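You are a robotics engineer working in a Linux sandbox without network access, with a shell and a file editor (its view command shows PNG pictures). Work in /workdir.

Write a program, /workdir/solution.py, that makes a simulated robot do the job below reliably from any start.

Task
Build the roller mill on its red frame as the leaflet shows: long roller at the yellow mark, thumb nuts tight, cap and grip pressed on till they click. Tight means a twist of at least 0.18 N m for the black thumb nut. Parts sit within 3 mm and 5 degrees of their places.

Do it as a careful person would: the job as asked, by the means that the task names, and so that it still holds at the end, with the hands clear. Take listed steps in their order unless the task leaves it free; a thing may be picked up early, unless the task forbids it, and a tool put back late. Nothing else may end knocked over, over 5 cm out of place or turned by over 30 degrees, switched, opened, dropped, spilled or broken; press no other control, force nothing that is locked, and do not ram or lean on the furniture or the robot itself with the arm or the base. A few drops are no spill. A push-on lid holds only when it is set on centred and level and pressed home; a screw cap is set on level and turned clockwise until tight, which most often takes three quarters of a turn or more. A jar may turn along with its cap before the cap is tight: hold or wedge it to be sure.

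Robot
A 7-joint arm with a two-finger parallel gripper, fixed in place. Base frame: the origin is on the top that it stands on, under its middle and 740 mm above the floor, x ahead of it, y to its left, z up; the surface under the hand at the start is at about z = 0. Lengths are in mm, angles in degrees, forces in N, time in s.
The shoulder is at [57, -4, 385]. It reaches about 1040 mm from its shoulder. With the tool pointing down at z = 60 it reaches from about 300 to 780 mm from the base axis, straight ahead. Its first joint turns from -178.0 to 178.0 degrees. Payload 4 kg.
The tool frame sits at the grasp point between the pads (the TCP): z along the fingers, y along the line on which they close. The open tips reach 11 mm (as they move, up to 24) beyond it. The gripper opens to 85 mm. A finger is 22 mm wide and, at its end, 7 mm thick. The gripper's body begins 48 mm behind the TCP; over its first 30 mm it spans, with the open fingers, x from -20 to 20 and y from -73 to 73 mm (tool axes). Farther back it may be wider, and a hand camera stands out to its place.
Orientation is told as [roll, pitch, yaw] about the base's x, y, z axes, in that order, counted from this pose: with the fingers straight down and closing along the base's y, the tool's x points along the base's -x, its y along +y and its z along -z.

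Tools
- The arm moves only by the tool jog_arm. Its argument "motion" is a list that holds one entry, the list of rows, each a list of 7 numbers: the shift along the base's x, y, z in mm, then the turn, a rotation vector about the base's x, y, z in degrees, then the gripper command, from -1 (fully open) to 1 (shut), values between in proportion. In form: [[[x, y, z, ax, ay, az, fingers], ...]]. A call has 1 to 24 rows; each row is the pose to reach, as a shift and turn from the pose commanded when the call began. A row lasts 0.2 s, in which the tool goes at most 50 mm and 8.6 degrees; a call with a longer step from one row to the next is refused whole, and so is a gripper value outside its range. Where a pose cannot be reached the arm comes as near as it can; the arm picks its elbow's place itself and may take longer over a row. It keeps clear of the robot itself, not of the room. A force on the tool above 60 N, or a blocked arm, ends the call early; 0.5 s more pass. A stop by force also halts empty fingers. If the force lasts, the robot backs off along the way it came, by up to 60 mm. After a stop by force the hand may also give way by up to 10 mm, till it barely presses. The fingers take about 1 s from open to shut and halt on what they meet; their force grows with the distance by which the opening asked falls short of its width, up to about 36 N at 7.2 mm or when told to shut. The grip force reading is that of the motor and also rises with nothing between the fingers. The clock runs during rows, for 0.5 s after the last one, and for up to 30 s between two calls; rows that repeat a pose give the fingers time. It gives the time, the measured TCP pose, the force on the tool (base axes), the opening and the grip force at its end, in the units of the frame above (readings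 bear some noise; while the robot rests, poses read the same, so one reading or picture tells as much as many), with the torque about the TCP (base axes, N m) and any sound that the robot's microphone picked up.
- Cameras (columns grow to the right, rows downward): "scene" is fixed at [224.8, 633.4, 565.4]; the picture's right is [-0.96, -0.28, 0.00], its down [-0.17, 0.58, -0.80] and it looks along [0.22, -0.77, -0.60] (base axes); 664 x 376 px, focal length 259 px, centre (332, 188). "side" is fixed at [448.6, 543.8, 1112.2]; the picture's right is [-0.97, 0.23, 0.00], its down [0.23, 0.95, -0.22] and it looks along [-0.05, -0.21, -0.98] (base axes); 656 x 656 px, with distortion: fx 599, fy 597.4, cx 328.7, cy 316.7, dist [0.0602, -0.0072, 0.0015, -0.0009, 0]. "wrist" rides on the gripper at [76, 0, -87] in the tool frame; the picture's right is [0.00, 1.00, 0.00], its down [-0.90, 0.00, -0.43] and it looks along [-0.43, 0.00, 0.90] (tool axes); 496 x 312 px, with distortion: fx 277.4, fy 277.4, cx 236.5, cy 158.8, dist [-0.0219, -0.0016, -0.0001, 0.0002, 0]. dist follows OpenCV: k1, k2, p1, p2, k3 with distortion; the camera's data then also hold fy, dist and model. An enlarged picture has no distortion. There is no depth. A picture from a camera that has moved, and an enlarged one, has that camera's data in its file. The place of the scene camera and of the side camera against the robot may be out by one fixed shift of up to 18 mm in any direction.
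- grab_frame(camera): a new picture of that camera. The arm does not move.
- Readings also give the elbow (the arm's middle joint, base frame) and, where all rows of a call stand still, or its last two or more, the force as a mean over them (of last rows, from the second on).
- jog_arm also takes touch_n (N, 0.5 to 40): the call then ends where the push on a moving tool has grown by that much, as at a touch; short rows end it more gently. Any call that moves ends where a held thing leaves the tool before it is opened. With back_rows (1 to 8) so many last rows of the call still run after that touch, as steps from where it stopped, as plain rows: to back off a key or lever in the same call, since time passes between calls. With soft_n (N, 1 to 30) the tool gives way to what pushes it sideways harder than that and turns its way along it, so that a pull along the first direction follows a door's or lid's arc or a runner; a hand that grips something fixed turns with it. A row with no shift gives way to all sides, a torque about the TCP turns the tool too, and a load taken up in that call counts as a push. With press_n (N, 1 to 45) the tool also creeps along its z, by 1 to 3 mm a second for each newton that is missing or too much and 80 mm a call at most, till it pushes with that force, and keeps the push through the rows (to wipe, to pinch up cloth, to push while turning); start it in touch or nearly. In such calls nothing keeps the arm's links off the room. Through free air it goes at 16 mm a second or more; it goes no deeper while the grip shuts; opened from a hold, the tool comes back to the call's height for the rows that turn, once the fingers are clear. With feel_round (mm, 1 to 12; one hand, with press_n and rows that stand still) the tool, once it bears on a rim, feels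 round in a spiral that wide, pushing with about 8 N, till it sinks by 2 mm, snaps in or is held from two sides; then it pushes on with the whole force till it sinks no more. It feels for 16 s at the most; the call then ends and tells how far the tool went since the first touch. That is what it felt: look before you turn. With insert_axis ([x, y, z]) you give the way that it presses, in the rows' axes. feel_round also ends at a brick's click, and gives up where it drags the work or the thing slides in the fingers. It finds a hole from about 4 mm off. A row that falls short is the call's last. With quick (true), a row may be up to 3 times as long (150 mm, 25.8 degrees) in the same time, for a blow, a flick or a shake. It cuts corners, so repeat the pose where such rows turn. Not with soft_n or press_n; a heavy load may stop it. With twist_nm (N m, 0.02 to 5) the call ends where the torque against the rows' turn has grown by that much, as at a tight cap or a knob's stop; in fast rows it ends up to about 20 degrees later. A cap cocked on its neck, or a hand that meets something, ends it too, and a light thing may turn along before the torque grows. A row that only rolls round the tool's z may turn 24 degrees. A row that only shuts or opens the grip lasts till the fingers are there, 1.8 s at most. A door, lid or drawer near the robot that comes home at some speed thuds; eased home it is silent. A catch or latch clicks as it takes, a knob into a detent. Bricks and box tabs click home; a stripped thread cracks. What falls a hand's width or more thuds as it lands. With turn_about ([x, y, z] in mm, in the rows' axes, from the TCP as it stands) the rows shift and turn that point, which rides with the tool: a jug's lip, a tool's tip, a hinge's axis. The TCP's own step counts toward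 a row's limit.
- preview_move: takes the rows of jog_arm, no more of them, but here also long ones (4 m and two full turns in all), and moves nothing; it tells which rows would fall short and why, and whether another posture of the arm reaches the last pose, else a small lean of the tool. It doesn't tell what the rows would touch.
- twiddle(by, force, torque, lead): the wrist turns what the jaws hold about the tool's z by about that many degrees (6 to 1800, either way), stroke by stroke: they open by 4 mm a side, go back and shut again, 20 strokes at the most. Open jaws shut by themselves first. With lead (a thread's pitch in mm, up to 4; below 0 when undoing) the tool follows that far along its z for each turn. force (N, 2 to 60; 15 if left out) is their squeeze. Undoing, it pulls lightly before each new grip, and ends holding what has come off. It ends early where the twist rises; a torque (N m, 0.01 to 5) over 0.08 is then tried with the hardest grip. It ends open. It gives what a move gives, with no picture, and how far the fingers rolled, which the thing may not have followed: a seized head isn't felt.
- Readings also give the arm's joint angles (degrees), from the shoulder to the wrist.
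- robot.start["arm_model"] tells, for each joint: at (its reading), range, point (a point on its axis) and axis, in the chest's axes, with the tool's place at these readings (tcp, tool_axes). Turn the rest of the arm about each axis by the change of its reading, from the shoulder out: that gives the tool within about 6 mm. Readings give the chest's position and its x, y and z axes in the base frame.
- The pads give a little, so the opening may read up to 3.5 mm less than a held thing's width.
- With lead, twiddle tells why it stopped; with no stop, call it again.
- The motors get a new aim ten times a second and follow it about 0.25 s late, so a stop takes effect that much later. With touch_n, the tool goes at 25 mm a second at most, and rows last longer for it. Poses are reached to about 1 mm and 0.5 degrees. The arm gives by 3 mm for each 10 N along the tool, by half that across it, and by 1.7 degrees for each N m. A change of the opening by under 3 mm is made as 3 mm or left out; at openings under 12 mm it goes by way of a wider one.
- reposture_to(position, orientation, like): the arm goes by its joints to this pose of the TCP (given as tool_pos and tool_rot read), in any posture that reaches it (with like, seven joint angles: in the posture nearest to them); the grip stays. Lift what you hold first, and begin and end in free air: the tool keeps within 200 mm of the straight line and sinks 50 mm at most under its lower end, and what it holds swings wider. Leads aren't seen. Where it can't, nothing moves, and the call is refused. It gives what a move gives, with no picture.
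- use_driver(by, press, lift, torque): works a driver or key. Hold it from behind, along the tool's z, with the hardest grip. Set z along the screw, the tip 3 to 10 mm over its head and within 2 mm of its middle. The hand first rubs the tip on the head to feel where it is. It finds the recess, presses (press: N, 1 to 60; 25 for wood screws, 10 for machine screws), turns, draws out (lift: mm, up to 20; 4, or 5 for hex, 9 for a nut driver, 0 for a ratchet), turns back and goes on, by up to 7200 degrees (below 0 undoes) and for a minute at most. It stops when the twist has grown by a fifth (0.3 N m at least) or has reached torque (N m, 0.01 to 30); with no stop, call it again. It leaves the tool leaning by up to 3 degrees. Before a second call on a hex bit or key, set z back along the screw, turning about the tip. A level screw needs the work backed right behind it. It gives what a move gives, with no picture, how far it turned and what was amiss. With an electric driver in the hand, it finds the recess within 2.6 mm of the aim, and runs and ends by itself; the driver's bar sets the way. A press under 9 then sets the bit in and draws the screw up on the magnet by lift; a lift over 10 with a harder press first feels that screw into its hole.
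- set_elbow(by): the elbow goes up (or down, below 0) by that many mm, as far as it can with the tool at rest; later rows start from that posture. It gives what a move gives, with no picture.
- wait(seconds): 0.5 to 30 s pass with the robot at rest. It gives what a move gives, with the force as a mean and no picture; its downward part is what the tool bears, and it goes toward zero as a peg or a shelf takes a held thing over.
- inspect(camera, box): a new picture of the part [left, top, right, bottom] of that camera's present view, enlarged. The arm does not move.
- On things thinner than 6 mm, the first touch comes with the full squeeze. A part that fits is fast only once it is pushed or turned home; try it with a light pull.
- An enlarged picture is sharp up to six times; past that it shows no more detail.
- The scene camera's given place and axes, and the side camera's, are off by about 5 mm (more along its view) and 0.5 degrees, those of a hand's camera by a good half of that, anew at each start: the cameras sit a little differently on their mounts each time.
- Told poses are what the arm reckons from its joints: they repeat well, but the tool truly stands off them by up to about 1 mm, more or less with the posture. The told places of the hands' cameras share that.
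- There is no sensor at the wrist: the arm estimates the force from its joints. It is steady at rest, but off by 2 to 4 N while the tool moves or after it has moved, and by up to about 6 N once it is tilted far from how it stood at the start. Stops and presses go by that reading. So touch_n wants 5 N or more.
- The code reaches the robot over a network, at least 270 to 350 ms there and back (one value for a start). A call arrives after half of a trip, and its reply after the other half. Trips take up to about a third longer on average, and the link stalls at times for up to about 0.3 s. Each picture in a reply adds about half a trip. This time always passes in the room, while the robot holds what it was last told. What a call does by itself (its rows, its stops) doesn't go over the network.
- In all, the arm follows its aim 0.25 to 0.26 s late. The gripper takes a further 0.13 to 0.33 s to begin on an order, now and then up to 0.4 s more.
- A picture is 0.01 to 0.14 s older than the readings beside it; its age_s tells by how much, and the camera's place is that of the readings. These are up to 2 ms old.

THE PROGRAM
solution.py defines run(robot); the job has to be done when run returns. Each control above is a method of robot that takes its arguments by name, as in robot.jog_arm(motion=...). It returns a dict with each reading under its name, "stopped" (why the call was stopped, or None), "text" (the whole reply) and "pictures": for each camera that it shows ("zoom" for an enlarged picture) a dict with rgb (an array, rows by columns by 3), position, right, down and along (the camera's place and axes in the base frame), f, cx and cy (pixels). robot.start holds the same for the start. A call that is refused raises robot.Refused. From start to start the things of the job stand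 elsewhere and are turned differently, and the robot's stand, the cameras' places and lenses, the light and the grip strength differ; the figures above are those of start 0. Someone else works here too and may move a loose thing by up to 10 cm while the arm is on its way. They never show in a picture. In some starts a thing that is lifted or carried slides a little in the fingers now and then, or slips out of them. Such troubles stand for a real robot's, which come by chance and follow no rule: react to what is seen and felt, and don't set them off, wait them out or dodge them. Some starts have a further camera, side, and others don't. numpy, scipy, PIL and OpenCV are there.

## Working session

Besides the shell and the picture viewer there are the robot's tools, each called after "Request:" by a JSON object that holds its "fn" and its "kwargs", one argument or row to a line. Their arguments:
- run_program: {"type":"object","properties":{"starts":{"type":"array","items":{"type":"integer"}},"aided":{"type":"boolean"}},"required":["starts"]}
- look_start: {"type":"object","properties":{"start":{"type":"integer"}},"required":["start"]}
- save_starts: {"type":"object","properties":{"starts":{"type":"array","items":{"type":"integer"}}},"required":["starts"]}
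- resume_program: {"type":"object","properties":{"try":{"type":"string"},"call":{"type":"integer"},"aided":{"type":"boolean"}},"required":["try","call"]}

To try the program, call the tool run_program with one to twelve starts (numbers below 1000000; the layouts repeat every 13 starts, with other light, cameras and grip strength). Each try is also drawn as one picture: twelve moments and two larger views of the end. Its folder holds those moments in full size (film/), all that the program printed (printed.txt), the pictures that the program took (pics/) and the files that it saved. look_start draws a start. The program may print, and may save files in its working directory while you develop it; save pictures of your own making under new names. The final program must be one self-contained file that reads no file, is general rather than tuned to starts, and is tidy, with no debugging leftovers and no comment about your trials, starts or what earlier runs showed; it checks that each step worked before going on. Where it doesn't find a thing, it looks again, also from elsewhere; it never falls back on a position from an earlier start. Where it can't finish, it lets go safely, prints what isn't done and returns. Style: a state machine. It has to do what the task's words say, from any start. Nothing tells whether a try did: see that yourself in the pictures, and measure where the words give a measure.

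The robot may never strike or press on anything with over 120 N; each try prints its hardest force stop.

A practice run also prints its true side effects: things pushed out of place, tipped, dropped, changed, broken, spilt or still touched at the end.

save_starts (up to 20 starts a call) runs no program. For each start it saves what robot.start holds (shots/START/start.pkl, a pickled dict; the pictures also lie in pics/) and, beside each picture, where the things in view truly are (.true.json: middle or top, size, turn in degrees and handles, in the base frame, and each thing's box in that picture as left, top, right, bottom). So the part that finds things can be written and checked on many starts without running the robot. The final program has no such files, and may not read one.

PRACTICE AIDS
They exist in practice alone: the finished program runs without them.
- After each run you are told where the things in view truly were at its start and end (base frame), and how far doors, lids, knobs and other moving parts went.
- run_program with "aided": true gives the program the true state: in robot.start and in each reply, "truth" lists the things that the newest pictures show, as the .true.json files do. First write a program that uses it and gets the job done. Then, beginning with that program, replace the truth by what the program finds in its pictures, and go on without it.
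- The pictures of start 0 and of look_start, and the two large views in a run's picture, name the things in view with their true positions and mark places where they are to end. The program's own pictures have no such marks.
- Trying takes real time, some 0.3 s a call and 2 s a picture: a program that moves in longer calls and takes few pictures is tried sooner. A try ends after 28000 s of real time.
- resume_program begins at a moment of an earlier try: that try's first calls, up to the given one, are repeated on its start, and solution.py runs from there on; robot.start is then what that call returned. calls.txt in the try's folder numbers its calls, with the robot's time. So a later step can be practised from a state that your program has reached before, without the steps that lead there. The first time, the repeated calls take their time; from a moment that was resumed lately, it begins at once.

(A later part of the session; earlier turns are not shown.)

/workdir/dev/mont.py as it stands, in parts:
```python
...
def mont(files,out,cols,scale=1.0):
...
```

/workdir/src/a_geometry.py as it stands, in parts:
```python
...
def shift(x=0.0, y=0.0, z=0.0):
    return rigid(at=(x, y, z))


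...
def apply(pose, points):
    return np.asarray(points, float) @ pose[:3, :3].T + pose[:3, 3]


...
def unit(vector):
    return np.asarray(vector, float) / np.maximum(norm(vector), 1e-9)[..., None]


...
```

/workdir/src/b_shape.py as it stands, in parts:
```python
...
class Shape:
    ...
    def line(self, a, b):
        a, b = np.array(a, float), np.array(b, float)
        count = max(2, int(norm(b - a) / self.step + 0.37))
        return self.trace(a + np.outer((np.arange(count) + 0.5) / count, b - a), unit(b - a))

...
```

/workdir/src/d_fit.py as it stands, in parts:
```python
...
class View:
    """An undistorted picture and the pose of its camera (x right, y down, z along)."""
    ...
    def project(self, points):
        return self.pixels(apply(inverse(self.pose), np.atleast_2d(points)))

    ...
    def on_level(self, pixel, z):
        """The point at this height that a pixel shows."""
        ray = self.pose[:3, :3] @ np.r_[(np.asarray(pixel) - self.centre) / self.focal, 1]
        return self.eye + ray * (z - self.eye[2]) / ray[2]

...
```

```bash
cd /workdir; ls; ls src dev runs; wc -l src/*.py dev/*.py; cat src/a_geometry.py src/b_shape.py src/d_fit.py
```

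```text
dev
pics
runs
shots
solution.py
src
start0
view
dev:
fix8.pkl
m1.py
m2.py
m3.py
meas.py
mont.py
show.py
x0.py
x1.py

runs:
002_start1
003_start0
004_start8
005_start7
006_start8
007_start8
009_start8
010_start8

src:
a_geometry.py
b_shape.py
d_fit.py
   88 src/a_geometry.py
  128 src/b_shape.py
  120 src/d_fit.py
   11 dev/m1.py
   14 dev/m2.py
   30 dev/m3.py
   44 dev/meas.py
   13 dev/mont.py
    8 dev/show.py
   35 dev/x0.py
   33 dev/x1.py
  524 total
"""Builds the roller mill from its leaflet, as a state machine.

Lengths are in mm, angles in degrees, forces in N. Poses are 4 x 4 matrices.
Every thing is found by fitting the edges of its model to pictures of the hand camera.
"""
from dataclasses import dataclass, field
from functools import cached_property, lru_cache
from itertools import product

import cv2
import numpy as np
from scipy.spatial.transform import Rotation

# ---------------------------------------------------------------- geometry

UP = np.array([0.0, 0.0, 1.0])


def rigid(turn=None, at=(0, 0, 0)):
    pose = np.eye(4)
    pose[:3, 3] = at
    if turn is not None:
        pose[:3, :3] = turn
    return pose


def shift(x=0.0, y=0.0, z=0.0):
    return rigid(at=(x, y, z))


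def spin(x=0.0, y=0.0, z=0.0):
    """A turn by this rotation vector."""
    return rigid(Rotation.from_rotvec([x, y, z], degrees=True).as_matrix())


def nudge(six):
    return shift(*six[:3]) @ spin(*six[3:])


def inverse(pose):
    return rigid(pose[:3, :3].T, -pose[:3, :3].T @ pose[:3, 3])


def apply(pose, points):
    return np.asarray(points, float) @ pose[:3, :3].T + pose[:3, 3]


def rotvec(pose):
    return Rotation.from_matrix(pose[:3, :3]).as_rotvec(degrees=True)


def norm(vector):
    return np.linalg.norm(vector, axis=-1)


def unit(vector):
    return np.asarray(vector, float) / np.maximum(norm(vector), 1e-9)[..., None]


def wrap(angle, period=360.0):
    return (angle + period / 2) % period - period / 2


def bearing(vector):
    return np.degrees(np.arctan2(vector[1], vector[0]))


def heading(angle):
    return np.array([np.cos(np.radians(angle)), np.sin(np.radians(angle)), 0.0])


def angle_between(a, b):
    return np.degrees(np.arccos(np.clip(unit(a) @ unit(b), -1, 1)))


def swing(a, b):
    """The shortest turn that takes direction a to direction b."""
    return spin(*(unit(np.cross(a, b)) * angle_between(a, b)))


def turned_about(pose, point, turn):
    return shift(*point) @ turn @ shift(*-np.asarray(point)) @ pose


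def steps(low, high, step):
    return np.linspace(low, high, max(2, int(abs(high - low) / step + 1.87)))


# ---------------------------------------------------------------- shapes


class Shape:
    """A model made of upright cylinders and blocks, with the edges that a picture shows of it."""

    def __init__(self, step=1.0):
        self.step = step
        self.cylinders, self.blocks, self.flanks = [], [], []
        self.points, self.tangents = np.zeros((0, 3)), np.zeros((0, 3))

    def trace(self, points, tangents):
        self.points = np.vstack([self.points, points])
        self.tangents = np.vstack([self.tangents, np.broadcast_to(tangents, points.shape)])
        return self

    def line(self, a, b):
        a, b = np.array(a, float), np.array(b, float)
        count = max(2, int(norm(b - a) / self.step + 0.37))
        return self.trace(a + np.outer((np.arange(count) + 0.5) / count, b - a), unit(b - a))

    def outline(self, corners, z):
        for a, b in zip(corners, np.roll(corners, 1, axis=0)):
            self.line((*a, z), (*b, z))
        return self

    def rectangle(self, x0, x1, y0, y1, z):
        return self.outline([(x0, y0), (x1, y0), (x1, y1), (x0, y1)], z)

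    def hexagon(self, flats, z, down_to=None):
        """A hexagon with a corner on the x axis."""
        corners = [heading(60 * k)[:2] * flats / np.sqrt(3) for k in range(6)]
        for corner in corners if down_to is not None else ():
            self.line((*corner, z), (*corner, down_to))
        return self.outline(corners, z)

    def ring(self, radius, z, x=0.0, y=0.0):
        count = max(20, int(2 * np.pi * radius / self.step))
        radial = np.array([heading(a) for a in np.arange(count) * 360 / count])
        return self.trace(radial * radius + (x, y, z), np.cross(UP, radial))

    def core(self, radius, z0, z1, x=0.0, y=0.0):
        self.cylinders.append((x, y, radius, z0, z1))
        return self

    def cylinder(self, radius, z0, z1, x=0.0, y=0.0, top=0.0, foot=0.0):
        """A cylinder whose ends may be bevelled."""
        self.flanks.append((x, y, radius, z0 + foot, z1 - top))
        self.core(radius, z0 + foot, z1 - top, x, y)
        self.ring(radius, z0 + foot, x, y).ring(radius, z1 - top, x, y)
        if top:
            self.core(radius - top, z1 - top, z1, x, y).ring(radius - top, z1, x, y)
        if foot:
            self.core(radius - foot, z0, z0 + foot, x, y).ring(radius - foot, z0, x, y)
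        return self

    def solid(self, x0, x1, y0, y1, z0, z1):
        self.blocks.append(np.sort([(x0, y0, z0), (x1, y1, z1)], axis=0))
        return self

    def block(self, x0, x1, y0, y1, z0, z1):
        for x, y in product((x0, x1), (y0, y1)):
            self.line((x, y, z0), (x, y, z1))
        return self.solid(x0, x1, y0, y1, z0, z1).rectangle(x0, x1, y0, y1, z0).rectangle(x0, x1, y0, y1, z1)

    def edges(self, eye):
        """Points and directions of the edges that are seen from this place."""
        points, tangents = [self.points], [self.tangents]
        for x, y, radius, z0, z1 in self.flanks:
            away = eye[:2] - (x, y)
            if norm(away) > 1.2 * radius:
                heights = steps(z0, z1, self.step)[1:-1]
                for side in (-1, 1):
                    rim = heading(bearing(away) + side * np.degrees(np.arccos(radius / norm(away))))
                    points.append(rim * radius + (x, y, 0) + np.outer(heights, UP))
                    tangents.append(np.tile(UP, (len(heights), 1)))
        points, tangents = np.vstack(points), np.vstack(tangents)
        seen = ~self.hides(points, eye) & (abs(np.sum(unit(eye - points) * tangents, axis=1)) < 0.97)
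        return points[seen], tangents[seen]

    def hides(self, points, eye, grow=-0.08):
        """Whether the shape lies between each point and the eye."""
        ray = eye - points
        ray[ray == 0] = 1e-9
        hidden = np.zeros(len(points), bool)
        for low, high in self.blocks:
            a, b = (low - grow - points) / ray, (high + grow - points) / ray
            hidden |= np.maximum(np.minimum(a, b).max(1), 0) < np.minimum(np.maximum(a, b).min(1), 1)
        square = np.sum(ray[:, :2] ** 2, axis=1)
        for x, y, radius, z0, z1 in self.cylinders:
            off = points[:, :2] - (x, y)
            nearest = -np.sum(off * ray[:, :2], axis=1) / square
            half = np.sqrt(np.maximum(nearest ** 2 - (np.sum(off ** 2, axis=1) - (radius + grow) ** 2) / square, 0))
            a, b = (z0 - grow - points[:, 2]) / ray[:, 2], (z1 + grow - points[:, 2]) / ray[:, 2]
            enter = np.maximum(np.maximum(nearest - half, np.minimum(a, b)), 0)
            hidden |= enter < np.minimum(np.minimum(nearest + half, np.maximum(a, b)), 1)
        return hidden

    def distance(self, points):
        """How far each point lies outside the shape."""
        gaps = [abs(points - (low + high) / 2) - (high - low) / 2 for low, high in self.blocks]
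        gaps += [np.stack([norm(points[:, :2] - (x, y)) - radius, abs(points[:, 2] - (z0 + z1) / 2) - (z1 - z0) / 2], 1)
                 for x, y, radius, z0, z1 in self.cylinders]
        return np.min([norm(np.maximum(gap, 0)) + np.minimum(gap.max(1), 0) for gap in gaps], axis=0)

    @cached_property
    def hulls(self):
        """For each solid, points that span it."""
        circle = np.array([heading(a) for a in range(0, 360, 20)])
        return [np.array(list(product(*box.T))) for box in self.blocks] + [
            np.vstack([circle * radius + (x, y, z0), circle * radius + (x, y, z1)])
            for x, y, radius, z0, z1 in self.cylinders]

    @cached_property
    def skin(self):
        """Points all over the surface."""
        step, patches = max(3.0, 2 * self.step), []
        for (low, high), face in product(self.blocks, range(3)):
            axes = [(low[k], high[k]) if k == face else steps(low[k], high[k], step) for k in range(3)]
            patches.append(np.stack(np.meshgrid(*axes), -1).reshape(-1, 3))
        for x, y, radius, z0, z1 in self.cylinders:
            circle = np.array([heading(a) for a in steps(0, 360, min(30, np.degrees(step / radius)))])
            patches += [circle * radius + (x, y, z) for z in steps(z0, z1, step)]
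            patches += [circle * r + (x, y, z) for r in steps(0, radius, 2 * step)[1:-1] for z in (z0, z1)]
        points = np.vstack(patches)
        return points[self.distance(points) > -0.5]


# ---------------------------------------------------------------- pictures and edge fitting


class View:
    """An undistorted picture and the pose of its camera (x right, y down, z along)."""

    def __init__(self, picture, correction):
        axes = np.array([picture["right"], picture["down"], picture["along"]]).T
        self.told = rigid(Rotation.from_matrix(axes).as_matrix(), picture["position"])
        self.pose = self.told @ correction
        self.eye = self.pose[:3, 3]
        self.rgb = np.asarray(picture["rgb"], np.float32)
        self.focal, self.centre = picture["f"], np.array([picture["cx"], picture["cy"]]) - 0.5
        self.size = np.array(self.rgb.shape[1::-1])
        self.fields = {}

    def pixels(self, in_camera):
        return in_camera[:, :2] / np.maximum(in_camera[:, 2:], 1.0) * self.focal + self.centre

    def project(self, points):
        return self.pixels(apply(inverse(self.pose), np.atleast_2d(points)))

    def covers(self, pixels, border=3):
        return np.all((pixels > border) & (pixels < self.size - 1 - border), axis=-1)

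    def on_level(self, pixel, z):
        """The point at this height that a pixel shows."""
        ray = self.pose[:3, :3] @ np.r_[(np.asarray(pixel) - self.centre) / self.focal, 1]
        return self.eye + ray * (z - self.eye[2]) / ray[2]

    def field(self, blur):
        """The colour structure tensor (xx, yy, xy), in units of the picture's grain."""
        if blur not in self.fields:
            smooth = cv2.GaussianBlur(np.sqrt(self.rgb + 6), (0, 0), blur)
            gx, gy = cv2.Scharr(smooth, -1, 1, 0) / 32, cv2.Scharr(smooth, -1, 0, 1) / 32
            tensor = np.dstack([(gx * gx).sum(2), (gy * gy).sum(2), (gx * gy).sum(2)])
            grain = 6 * np.median(tensor[..., 0] + tensor[..., 1]) + (0.08 / blur) ** 2
            self.fields[blur] = (tensor / grain).astype(np.float32)
        return self.fields[blur]


def sample(image, pixels):
    pixels = np.atleast_3d(pixels.astype(np.float32)) if pixels.ndim == 3 else pixels.astype(np.float32)[:, None]
    return cv2.remap(image, pixels, None, cv2.INTER_LINEAR, borderMode=cv2.BORDER_CONSTANT)


def seen_edges(view, shape, in_camera, blockers=()):
    """The shape's unhidden edge points, their pixels and their normals in the picture."""
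    points, tangents = shape.edges(inverse(in_camera)[:3, 3])
    pixels = view.pixels(apply(in_camera, points))
    along = unit(view.pixels(apply(in_camera, points + 0.2 * tangents)) - pixels)
    free = view.covers(pixels)
    for other, pose in blockers:
        to_other = inverse(pose) @ view.pose
        free[free] = ~other.hides(apply(to_other @ in_camera, points[free]), to_other[:3, 3], 0.4)
    return points[free], pixels[free], along[free, ::-1] * (1, -1)


def edge_offsets(view, pixels, normals, reach):
    """How far along each normal the likeliest edge lies, and how clear it is (0 to 1)."""
    offsets = np.arange(-np.ceil(2 * reach) - 1, np.ceil(2 * reach) + 1.5, 1.0)
    tensor = sample(view.field(1.0), pixels[:, None] + offsets[:, None] * normals[:, None])
    nx, ny = normals[:, :1], normals[:, 1:]
    across = np.maximum(tensor[..., 0] * nx * nx + tensor[..., 1] * ny * ny + 2 * tensor[..., 2] * nx * ny, 0)
    total = tensor[..., 0] + tensor[..., 1]
    strength = np.sqrt(across)
    before, here, after = strength[:, :-2], strength[:, 1:-1], strength[:, 2:]
    clear = (across / (total + 1) * (across / (total + 1e-6)) ** 3)[:, 1:-1] * ((here >= before) & (here > after))
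    place = offsets[1:-1] + np.clip(0.5 * (before - after) / np.minimum(before - 2 * here + after, -1e-6), -0.5, 0.5)
    best = np.argmax(clear * (here + 1e-6) ** 0.25 * np.exp(-0.5 * (place / reach) ** 2), axis=1)
    rows = np.arange(len(pixels))
    return place[rows, best], clear[rows, best]


def adjust(terms, spread, reaches=(4, 3, 2, 1.5, 1.2, 1, 1)):
    """Finds the parameters that lay models on their edges.

    A term is (view, shape, function from the parameters to the shape's pose in the camera, blockers);
    spread tells how far each parameter may lie from zero. Gives the parameters and each term's match.
    """
    spread = np.asarray(spread, float)
    values, matches = np.zeros(len(spread)), []
    for reach in reaches:
        normal, right, matches = np.diag(spread ** -2.0), -values * spread ** -2.0, []
        for view, shape, place, blockers in terms:
            points, pixels, normals = seen_edges(view, shape, place(values), blockers)
            if len(points) < 8:
                matches.append(0.0)
                continue
            offsets, clear = edge_offsets(view, pixels, normals, reach)
            slopes = np.array([np.sum((view.pixels(apply(place(values + 0.01 * e), points)) - pixels) * normals, 1) / 0.01
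                               for e in np.eye(len(spread))]).T
            weights = clear / (1 + (offsets / (0.7 * reach)) ** 2) ** 2 * min(1, 150 / len(points)) / reach ** 2
            normal += slopes.T @ (slopes * weights[:, None])
            right += slopes.T @ (offsets * weights)
            matches.append(float(np.mean(clear * np.exp(-0.5 * (offsets / 1.2) ** 2))))
        values = values + np.linalg.solve(normal, right)
    return values, matches


def slide(view, shape, pose, reach, blockers=(), blur=1.6):
    """Slides the shape's edges over the picture by up to reach (mm); gives the best score and its pixel shift."""
    _, pixels, normals = seen_edges(view, shape, inverse(view.pose) @ pose, blockers)
    if len(pixels) < 12:
        return 0.0, np.zeros(2)
    every = max(1, len(pixels) // 160)
    pixels, normals = pixels[::every], normals[::every]
    stride = max(1, int(blur))
    span = int(min(reach * view.focal / norm(pose[:3, 3] - view.eye), 250) / stride) + 1
    tensor = view.field(blur)[::stride, ::stride]
    total = tensor[..., 0] + tensor[..., 1] + 2
    cosine, sine = (np.pad(part / total, span + 1) for part in (tensor[..., 0] - tensor[..., 1], 2 * tensor[..., 2]))
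    score = np.zeros((2 * span + 1, 2 * span + 1), np.float32)
    for (u, v), (nx, ny) in zip(np.rint(pixels / stride).astype(int) + 1, normals.astype(np.float32)):
        window = np.s_[v:v + 2 * span + 1, u:u + 2 * span + 1]
        score += (nx * nx - ny * ny) * cosine[window] + 2 * nx * ny * sine[window]
    v, u = np.unravel_index(np.argmax(score), score.shape)
    return float(score[v, u] / len(pixels)), (np.array([u, v]) - span) * float(stride)
```

```bash
cd /workdir; cat dev/meas.py dev/m2.py dev/m3.py dev/x0.py dev/show.py dev/mont.py
```

```text
import sys,pickle,numpy as np,cv2
for f in ('a_geometry','b_shape','d_fit'): exec(open(f'/workdir/src/{f}.py').read())
sys.path.insert(0,'/workdir/dev')
from mont import mont
np.set_printoptions(precision=2,suppress=True,linewidth=170)
def draw(view,shape,T,sc=2,im=None,col=(0,255,0),blockers=()):
    if im is None: im=cv2.resize(np.clip(view.rgb,0,255).astype(np.uint8)[...,::-1],None,fx=sc,fy=sc,interpolation=cv2.INTER_CUBIC)
    _,px,_=seen_edges(view,shape,inverse(view.pose)@T,blockers)
    for u,v in px: cv2.circle(im,(int(((u+.5)*sc-.5)*16),int(((v+.5)*sc-.5)*16)),12,col,-1,cv2.LINE_AA,4)
    return im
def geofit(views,make,G,free,T,fix=np.eye(4),pspread=(5,5,1,.01,.01,5),fit_fix=False,view_spread=(.4,.4,.4,.03,.03,.03),reaches=(8,6,5,4,3,3,2,2,1.5,1.2,1,1,1),gs=2):
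    """free geometry fit; each group of views with the same camera pose has own small pose error"""
    keys=[];gid=[]
    for v in views:
        k=tuple(np.round(v.told[:3,3]/3))
        if k not in keys: keys.append(k)
        gid.append(keys.index(k))
    n=len(free); sp=np.r_[[gs]*n,pspread,([3,3,3,.4,.4,.4] if fit_fix else [1e-4]*6),list(view_spread)*len(keys)]
    x=np.zeros(len(sp))
    def geo(x): return {**G,**{k:G[k]+x[i] for i,k in enumerate(free)}}
    def place(x,j): return inverse(views[j].told@fix@nudge(x[n+6:n+12])@nudge(x[n+12+6*gid[j]:n+18+6*gid[j]]))@T@nudge(x[n:n+6])
    for reach in reaches:
        N=np.diag(sp**-2.);b=-x*sp**-2.;ms=[]
        shapes=[make(**geo(x))]+[make(**geo(x+1e-4*np.eye(len(x))[i])) for i in range(n)]
        for j,v in enumerate(views):
            C=place(x,j); pts,px,nr=seen_edges(v,shapes[0],C)
            if len(pts)<8: ms.append(0);continue
            off,cl=edge_offsets(v,px,nr,reach); J=np.zeros((len(pts),len(x)))
            for i in list(range(n,n+12))+list(range(n+12+6*gid[j],n+18+6*gid[j])):
                J[:,i]=np.sum((v.pixels(apply(place(x+1e-3*np.eye(len(x))[i],j),pts))-px)*nr,1)/1e-3
            from scipy.spatial import cKDTree
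            for i in range(n):
                p2,_=shapes[i+1].edges(inverse(C)[:3,3]); d,k=cKDTree(p2).query(pts)
                J[:,i]=np.where(d<1e-3,np.sum((v.pixels(apply(C,p2[k]))-px)*nr,1)/1e-4,0)
            w=cl/(1+(off/(.7*reach))**2)**2/reach**2*.3
            N+=J.T@(J*w[:,None]);b+=J.T@(off*w);ms.append(np.mean(cl*np.exp(-.5*(off/1.2)**2)))
        x=x+np.linalg.solve(N,b)
    sd=np.sqrt(np.diag(np.linalg.inv(N)))
    print('match',np.array(ms)); print(' '.join(f'{k}={geo(x)[k]:.2f}({sd[i]:.2f})' for i,k in enumerate(free)))
    To=T@nudge(x[n:n+6]); print('pose',To[:3,3],rotvec(To),'fix',x[n+6:n+12]); 
    if len(keys)>3: print('viewerr',x[n+12:].reshape(-1,6)[:,:3].tolist().__repr__()[:0],np.round(x[n+12:].reshape(-1,6)[:,:3],2).tolist())
    ims=[]
    for j,v in enumerate(views): ims.append(draw(v,make(**geo(x)),v.pose@place(x,j)))
    return geo(x),To,fix@nudge(x[n+6:n+12]),ims
exec(open('/workdir/dev/meas.py').read())
L=pickle.load(open('/workdir/runs/010_start8/log.pkl','rb'))
V=[View(l['pic'],np.eye(4)) for l in L]
def frame(bx,by,bz,rx,ry,rz,hx,hr,px,pz,pr,pc,sx,so,si,sy,syi,sz,mx,mw,m0,m1):
    s=Shape(1.5).solid(-bx,bx,-by,by,0,bz).rectangle(-bx,bx,-by,by,bz-0.5).block(-rx,rx,-ry,ry,bz,rz)
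    for k in (-1,1):
        s.ring(hr,rz,k*hx).core(4,rz,pz-10,k*px).cylinder(pr,pz-10,pz,k*px,top=pc)
        s.block(k*sx-so,k*sx+so,-sy,sy,rz,sz).rectangle(k*sx-si,k*sx+si,-syi,syi,sz)
    s.rectangle(mx-mw,mx+mw,m0,m1,bz)
    return s
G=dict(bx=108,by=48,bz=14,rx=83,ry=28,rz=30,hx=17,hr=8.3,px=64,pz=130,pr=4,pc=1,sx=41,so=6,si=3,sy=28,syi=25.5,sz=38,mx=20,mw=14.5,m0=30,m1=47)
g,T,fix,ims=geofit(V[0:30],frame,G,list(G),shift(338,217,0)@spin(z=0.5),fit_fix=True,reaches=(20,16,12,10,8,8,6,6,5,4,3,3,2,2,1.5,1.2,1,1,1))
pickle.dump((fix,T),open('/workdir/dev/fix8.pkl','wb'))
mont([ims[i] for i in (0,1,2,8,12,15)],'/workdir/view/a.png',2,1)
exec(open('/workdir/dev/meas.py').read())
from scipy.optimize import least_squares
L=pickle.load(open('/workdir/runs/010_start8/log.pkl','rb'))
V=[View(l['pic'],np.eye(4)) for l in L]
def centre(v,p,radii,reach=12):
    s=Shape(0.5)
    for r in radii: s.ring(r,0)
    T=shift(*p); sc,d=slide(v,s,T,reach,blur=2.0)
    T=shift(*v.on_level(v.project(p)[0]+d,p[2]))
    x,m=adjust([(v,s,lambda x:inverse(v.pose)@T@shift(*x),())],[2,2,8])
    q=T[:3,3]+x
    return v.project(q)[0],m[0]
P={'h1':([355.5,217.5,30],[8.4],[2,8,14,20,26]),'h2':([321.5,217.2,30],[8.4],[2,8,14,20,26]),
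 'bush':([330,303,18],[10.5,6.5],[30,31,32]),'gear':([187,291,20],[9],[39,40,41,4]),
 'cap':(V[33].on_level((786-496,808-624),14),[7],[33,34,35])}
obs=[]
for k,(p,r,idx) in P.items():
    for i in idx:
        px,m=centre(V[i],np.array(p,float),r); obs.append((k,i,px)); print(k,i,px,round(m,2))
keys=list(P)
def res(x):
    r=[]
    for k,i,px in obs:
        v=V[i]; q=x[6+3*keys.index(k):9+3*keys.index(k)]; c=apply(inverse(v.told@nudge(x[:6])),q[None])
        r+=list((v.pixels(c)[0]-px)*c[0,2]/v.focal)
    r+=[(x[6+8]-18)*.5,(x[6+11]-20)*.5]
    return np.array(r)
s=least_squares(res,np.r_[np.zeros(6),np.concatenate([P[k][0] for k in keys])],loss='soft_l1',f_scale=.3)
print(s.x[:6],s.x[6:].reshape(-1,3)); print(res(s.x)); print(np.sqrt(np.diag(np.linalg.inv(s.jac.T@s.jac)))[:6]*.2)
pickle.dump(nudge(s.x[:6]),open('/workdir/dev/fix8.pkl','wb'))
import numpy as np, time, pickle
from scipy.spatial.transform import Rotation as Rot
R0=np.diag([-1.,1,-1])
def pose(r): return np.array(r['tool_pos'],float), Rot.from_euler('xyz',r['tool_rot'],degrees=True).as_matrix()@R0
def rpy(R): return Rot.from_matrix(R@R0).as_euler('xyz',degrees=True).tolist()
class A:
    def __init__(s,robot): s.r=robot; s.last=robot.start; s.g=-1; s.log=[]
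    def jog(s,p,R,g=None,step=40,**k):
        if g is not None: s.g=g
        p0,Ra=pose(s.last); d=np.array(p)-p0; w=Rot.from_matrix(R@Ra.T).as_rotvec(degrees=True)
        n=int(max(1,np.ceil(np.linalg.norm(d)/step),np.ceil(np.linalg.norm(w)/8)))
        if n>22:
            f=22/n; s.jog(p0+d*f,Rot.from_rotvec(w*f,degrees=True).as_matrix()@Ra,g,step); return s.jog(p,R,g,step,**k)
        rows=[[*(d*i/n),*(w*i/n),s.g] for i in list(range(1,n+1))+[n]]
        t=time.time(); s.last=s.r.jog_arm(motion=[np.array(rows).tolist()],**k)
        p1,R1=pose(s.last)
        print('jog',n,'rows real',round(time.time()-t,2),'t',s.last['t'],'err',np.round(p1-p,1),np.round(Rot.from_matrix(R1@R.T).as_rotvec(degrees=True),2),s.last['joint angles'],s.last['wrist_force'],s.last['finger_gap'],s.last['stopped'])
    def rep(s,p,R,like=None):
        t=time.time()
        try: s.last=s.r.reposture_to(position=list(map(float,p)),orientation=rpy(R),**({'like':like} if like else {}))
        except s.r.Refused as e: print('refused',e); return
        p1,R1=pose(s.last)
        print('rep real',round(time.time()-t,2),'t',s.last['t'],'err',np.round(p1-p,1),np.round(Rot.from_matrix(R1@R.T).as_rotvec(degrees=True),2),s.last['joint angles'],s.last['stopped'])
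    def pic(s,cam,box=None,tag=''):
        t=time.time()
        r=s.r.inspect(camera=cam,box=[float(b) for b in box]) if box is not None else s.r.grab_frame(camera=cam)
        c=list(r['pictures'].values())[0]
        s.log.append(dict(tag=tag,cam=cam,pic=c,pose=pose(s.last),gap=s.last['finger_gap'],q=s.last['joint angles'],truth=r.get('truth')))
        print('pic',tag,round(time.time()-t,2))
        return c
    def save(s): pickle.dump(s.log,open('log.pkl','wb'))
def proj(c,p):
    d=np.array(p,float)-c['position']; z=d@c['along']
    return c['cx']+c['f']*(d@c['right'])/z, c['cy']+c['f']*(d@c['down'])/z
def Rz(a): return Rot.from_euler('z',a,degrees=True).as_matrix()
import sys,pickle,cv2
sys.path.insert(0,'/workdir/dev')
from mont import mont
L=pickle.load(open(sys.argv[1],'rb'))
idx=eval(sys.argv[2]); ims=[]
for i in idx:
    im=L[i]['pic']['rgb'][...,::-1].copy(); cv2.putText(im,f"{i} {L[i]['tag']}",(3,14),0,0.5,(0,255,255),1); ims.append(im)
mont(ims,'/workdir/view/a.png',int(sys.argv[3]),float(sys.argv[4]))
import sys,cv2,numpy as np
def mont(files,out,cols,scale=1.0):
    ims=[cv2.imread(f) if isinstance(f,str) else f for f in files]
    ims=[cv2.resize(i,None,fx=scale,fy=scale,interpolation=cv2.INTER_AREA if scale<1 else cv2.INTER_CUBIC) for i in ims]
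    h=max(i.shape[0] for i in ims);w=max(i.shape[1] for i in ims)
    rows=(len(ims)+cols-1)//cols
    M=np.zeros((rows*h,cols*w,3),np.uint8)
    for k,i in enumerate(ims):
        M[k//cols*h:k//cols*h+i.shape[0],k%cols*w:k%cols*w+i.shape[1]]=i
        if isinstance(files[k],str): cv2.putText(M,files[k][-28:],(k%cols*w+3,k//cols*h+12),0,0.4,(0,255,255),1)
    cv2.imwrite(out,M)
if __name__=='__main__':
    mont(sys.argv[4:],sys.argv[1],int(sys.argv[2]),float(sys.argv[3]))
```

View /workdir/start0/pics/000_side.png

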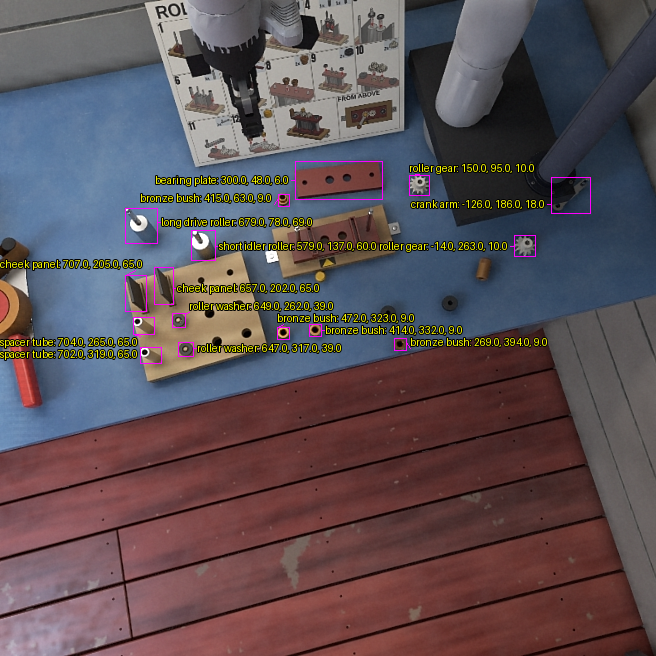

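```bash
cd /workdir; cat dev/x1.py; python3 dev/show.py runs/010_start8/log.pkl "[0,1,2,3,4,5,6,12,18]" 3 1; cat shots/0/pics/*wrist*.true.json | head -c 2500; ls shots/0/pics
```

```text
CAM=np.array([76,0,-87.])
def Ry(a): return Rot.from_euler('y',a,degrees=True).as_matrix()
def hand(yaw,tilt): return Rz(yaw)@Ry(-tilt)@R0
def go(a,p,R):
    """polar path"""
    p0,Ra=pose(a.last)
    az=lambda q:np.degrees(np.arctan2(q[1],q[0]-60))
    def dec(p,R):
        z=R[:,2]; ax=np.cross([0,0,-1],z); s=np.linalg.norm(ax); w=ax/max(s,1e-9)*np.degrees(np.arctan2(s,-z[2]))
        U=Rot.from_rotvec(-w,degrees=True).as_matrix()@R
        j7=(np.degrees(np.arctan2(U[1,0],U[0,0]))-az(p)+180)%360-180
        return np.r_[az(p),np.hypot(p[0]-60,p[1]),p[2],j7,(Rz(-az(p))@w)[:2]]
    def com(u):
        w=Rz(u[0])@np.r_[u[4:],0]
        return np.array([60+u[1]*np.cos(np.radians(u[0])),u[1]*np.sin(np.radians(u[0])),u[2]]),Rot.from_rotvec(w,degrees=True).as_matrix()@Rz(u[0]+u[3]+180)@R0
    u0,u1=dec(p0,Ra),dec(np.array(p,float),R)
    n=int(max(1,np.ceil((abs(u1[0]-u0[0])*0.0175*max(u0[1],u1[1])+np.linalg.norm((u1-u0)[1:3]))/45),np.ceil((abs((u1-u0)[[0,3]].sum())+np.linalg.norm((u1-u0)[4:])+0.8*abs(u1[0]-u0[0]))/8)))
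    way=[com(u0+(u1-u0)*i/n) for i in range(1,n+1)]; way.append(way[-1])
    while way:
        part,way=way[:18],way[18:]
        rows=[[*(q-p0),*Rot.from_matrix(Q@Ra.T).as_rotvec(degrees=True),a.g] for q,Q in part]
        a.last=a.r.jog_arm(motion=[np.array(rows).tolist()]); p0,Ra=part[-1]
    p1,R1=pose(a.last)
    print('go',n,'t',a.last['t'],'j7',round(u1[3]),'err',np.round(p1-p,1),np.round(Rot.from_matrix(R1@R.T).as_rotvec(degrees=True),2),a.last['joint angles'],a.last['elbow'],a.last['stopped'])
def view(a,pt,dist,yaw,tilt,size,tag,off=15):
    R=hand(yaw,tilt); d=np.array([-np.sin(np.radians(off)),0,np.cos(np.radians(off))])*dist
    go(a,np.array(pt)-R@(CAM+d),R)
    zoom(a,pt,size,tag)
def zoom(a,pt,size,tag):
    p,R=pose(a.last); l=R.T@(np.array(pt)-p)-CAM
    z=l@[-0.43,0,0.903]; u=236.5+277.4*l[1]/z; v=158.8+277.4*(l@[-0.903,0,-0.43])/z
    h=max(26,277.4*size/2/z); w=h*496/312
    a.pic('wrist',[max(0,u-w),max(0,v-h),min(496,u+w),min(312,v+h)],tag)
{"time_s": 0.0, "things": [{"name": "bronze bush", "centre": [414.0, 332.0, 9.0], "size": [22.0, 21.0, 18.0], "yaw": 148.0, "tilt": 0, "foot_top_z": [0.0, 18.0], "box": [372, 53, 389, 67]}, {"name": "bronze bush", "centre": [415.0, 63.0, 9.0], "size": [22.0, 21.0, 18.0], "yaw": -7.0, "tilt": 180, "foot_top_z": [0.0, 18.0], "box": [210, 52, 223, 67]}, {"name": "long drive roller", "centre": [679.0, 78.0, 69.0], "size": [32.0, 32.0, 138.0], "yaw": 147.0, "tilt": 0, "foot_top_z": [0.0, 138.0], "box": [218, 191, 236, 241]}, {"name": "roller washer", "centre": [647.0, 317.0, 39.0], "size": [24.0, 24.0, 5.0], "yaw": -177.0, "tilt": 0, "foot_top_z": [36.0, 41.0], "box": [345, 184, 358, 195]}, {"name": "spacer tube", "centre": [702.0, 319.0, 65.0], "size": [16.0, 15.0, 74.0], "yaw": -177.0, "tilt": 0, "foot_top_z": [28.0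, 102.0]}, {"name": "cheek panel", "centre": [707.0, 205.0, 65.0], "size": [5.0, 50.0, 73.0], "yaw": -177.0, "tilt": 0, "foot_top_z": [28.0, 101.0], "box": [278, 215, 310, 238]}, {"name": "roller gear", "centre": [-14.0, 263.0, 10.0], "size": [39.0, 39.0, 20.0], "yaw": -135.0, "tilt": 0, "foot_top_z": [0.0, 20.0]}, {"name": "bronze bush", "centre": [472.0, 323.0, 9.0], "size": [22.0, 21.0, 18.0], "yaw": -22.0, "tilt": 0, "foot_top_z": [0.0, 18.0], "box": [360, 89, 375, 102]}, {"name": "bronze bush", "centre": [269.0, 394.0, 9.0], "size": [22.0, 21.0, 18.0], "yaw": 139.0, "tilt": 0, "foot_top_z": [0.0, 18.0]}, {"name": "short idler roller", "centre": [579.0, 137.0, 60.0], "size": [32.0, 32.0, 119.0], "yaw": 40.0, "tilt": 0, "foot_top_z": [0.0, 119.0], "box": [249, 144, 270, 182]}, {"name": "roller washer", "centre": [649.0, 262.0, 39.0], "size": [24.0, 24.0, 5.0], "yaw": -177.0, "tilt": 0, "foot_top_z": [36.0, 41.0], "box": [317, 185, 329, 197]}, {"name": "spacer tube", "centre": [704.0, 265.0, 65.0], "size": [16.0, 15.0, 74.0], "yaw": -177.0, "tilt": 0, "foot_top_z": [28.0, 102.0], "box": [316, 208, 328, 234]}, {"name": "cheek panel", "centre": [657.0, 202.0, 65.0], "size": [5.0, 50.0, 73.0], "yaw": -177.0, "tilt": 0, "foot_top_z": [28.0, 101.0], "box": [279, 192, 312, 216]}, {"name": "roller gear", "centre": [150.0, 95.0, 10.0], "size": [39.0, 39.0, 20.0], "yaw": 156.0, "tilt": 0, "foot_top_z": [0.0, 20.0]}, {"name": "bearing plate", "centre": [300.0, 48.0, 6.0], "size": [166.0, 56.0, 12.0], "yaw": 174.0, "tilt": 0, "foot_top_z": [0.0, 12.0], "box": [182, -9, 222, 41]}, {"name": "crank arm", "centre": [-126.0, 186.0, 18.0], "size": [85.0, 21.0, 36000_scene.json
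000_scene.png
000_scene.true.json
000_side.json
000_side.png
000_side.true.json
000_wrist.json
000_wrist.png
000_wrist.true.json
```

View /workdir/view/a.png

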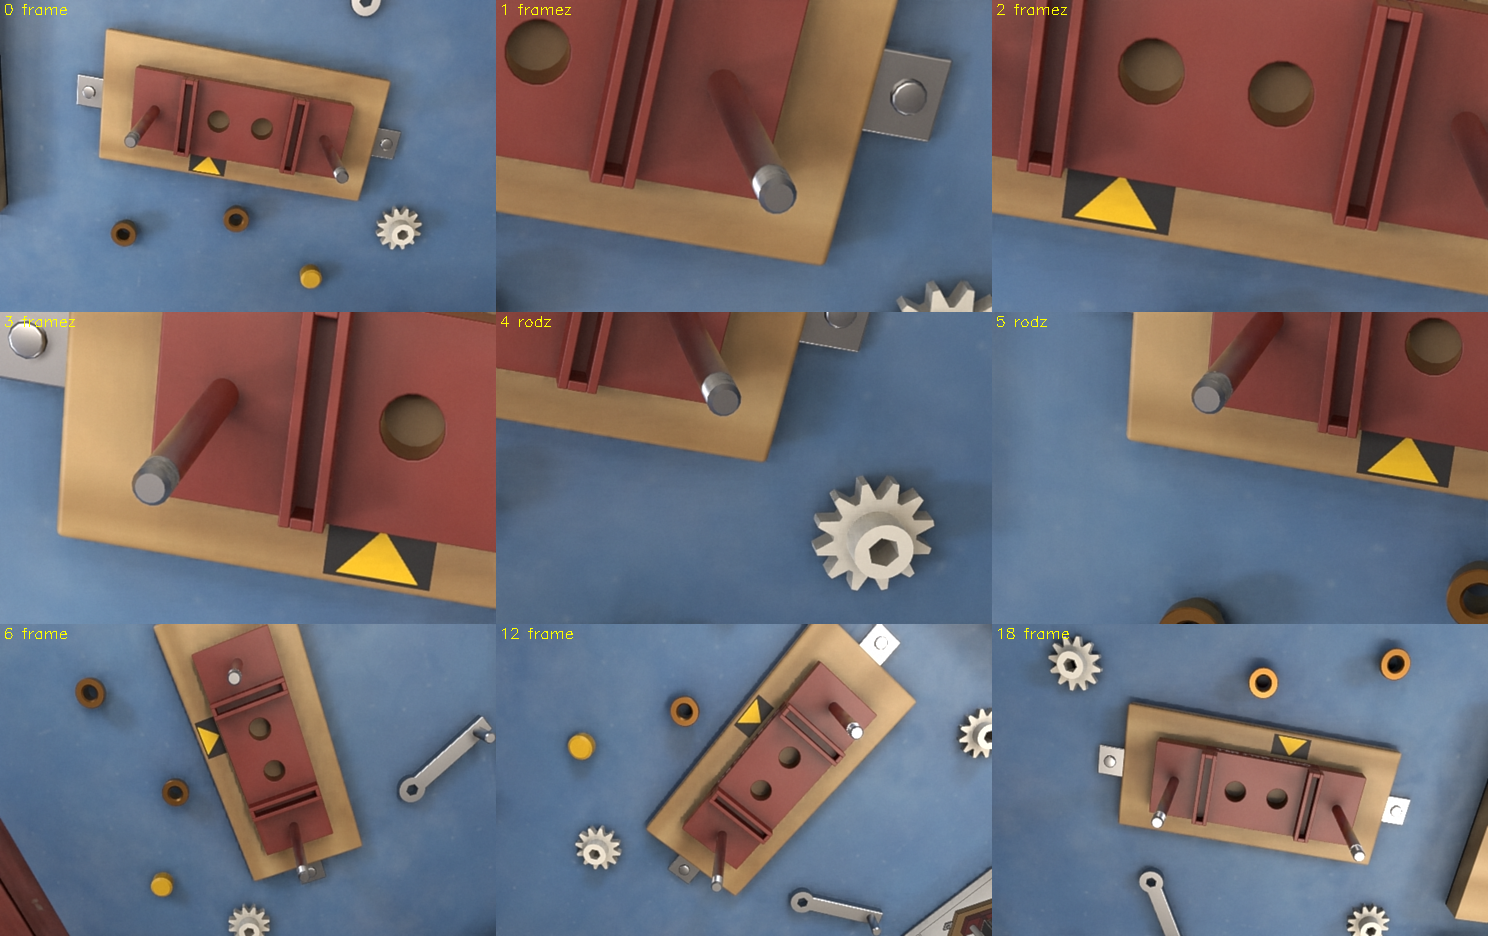

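```bash
cd /workdir; export OMP_NUM_THREADS=1 OPENBLAS_NUM_THREADS=1; cat >> dev/meas.py <<'E'
def ortho(v,T,xr,yr,s=6,grid=10):
    """picture laid on plane z=0 of T"""
    xs=np.arange(xr[0],xr[1],1/s)+.5/s; ys=np.arange(yr[1],yr[0],-1/s)-.5/s
    X,Y=np.meshgrid(xs,ys); P=apply(T,np.stack([X.ravel(),Y.ravel(),0*X.ravel()],1))
    px=v.project(P).reshape(*X.shape,2).astype(np.float32)
    im=np.clip(cv2.remap(v.rgb,px,None,cv2.INTER_CUBIC),0,255).astype(np.uint8)[...,::-1].copy()
    ov=im.copy()
    for x in range(int(np.ceil(xr[0]/grid))*grid,int(xr[1]),grid):
        u=int(round((x-xr[0])*s)); cv2.line(ov,(u,0),(u,im.shape[0]),(0,255,0),1); cv2.putText(im,str(x),(u+1,10),0,.33,(255,255,255),1);cv2.putText(ov,str(x),(u+1,10),0,.33,(255,255,255),1)
    for y in range(int(np.ceil(yr[0]/grid))*grid,int(yr[1]),grid):
        u=int(round((yr[1]-y)*s)); cv2.line(ov,(0,u),(im.shape[1],u),(0,255,0),1); cv2.putText(im,str(y),(0,u-1),0,.33,(255,255,255),1);cv2.putText(ov,str(y),(0,u-1),0,.33,(255,255,255),1)
    return cv2.addWeighted(im,.75,ov,.25,0)
def tri(views,pxs):
    A=np.zeros((3,3));b=np.zeros(3)
    for v,p in zip(views,pxs):
        d=unit(v.on_level(p,-100)-v.eye); M=np.eye(3)-np.outer(d,d); A+=M;b+=M@v.eye
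    return np.linalg.solve(A,b)
E
cat > dev/m4.py <<'E'
exec(open('/workdir/dev/meas.py').read())
L=pickle.load(open('/workdir/runs/010_start8/log.pkl','rb'))
fix=pickle.load(open('/workdir/dev/fix8.pkl','rb'))
V=[View(l['pic'],fix) for l in L]
T=shift(342.1,219.06,0)
ims=[ortho(V[i],T@shift(z=z),(-140,140),(-60,60),2.7) for z in (32,16) for i in (0,6,18,24)]
mont([ims[i] for i in (0,4,1,5,2,6,3,7)],'/workdir/view/a.png',2,1)
E
python3 dev/m4.py
```

```text
(no output)
```

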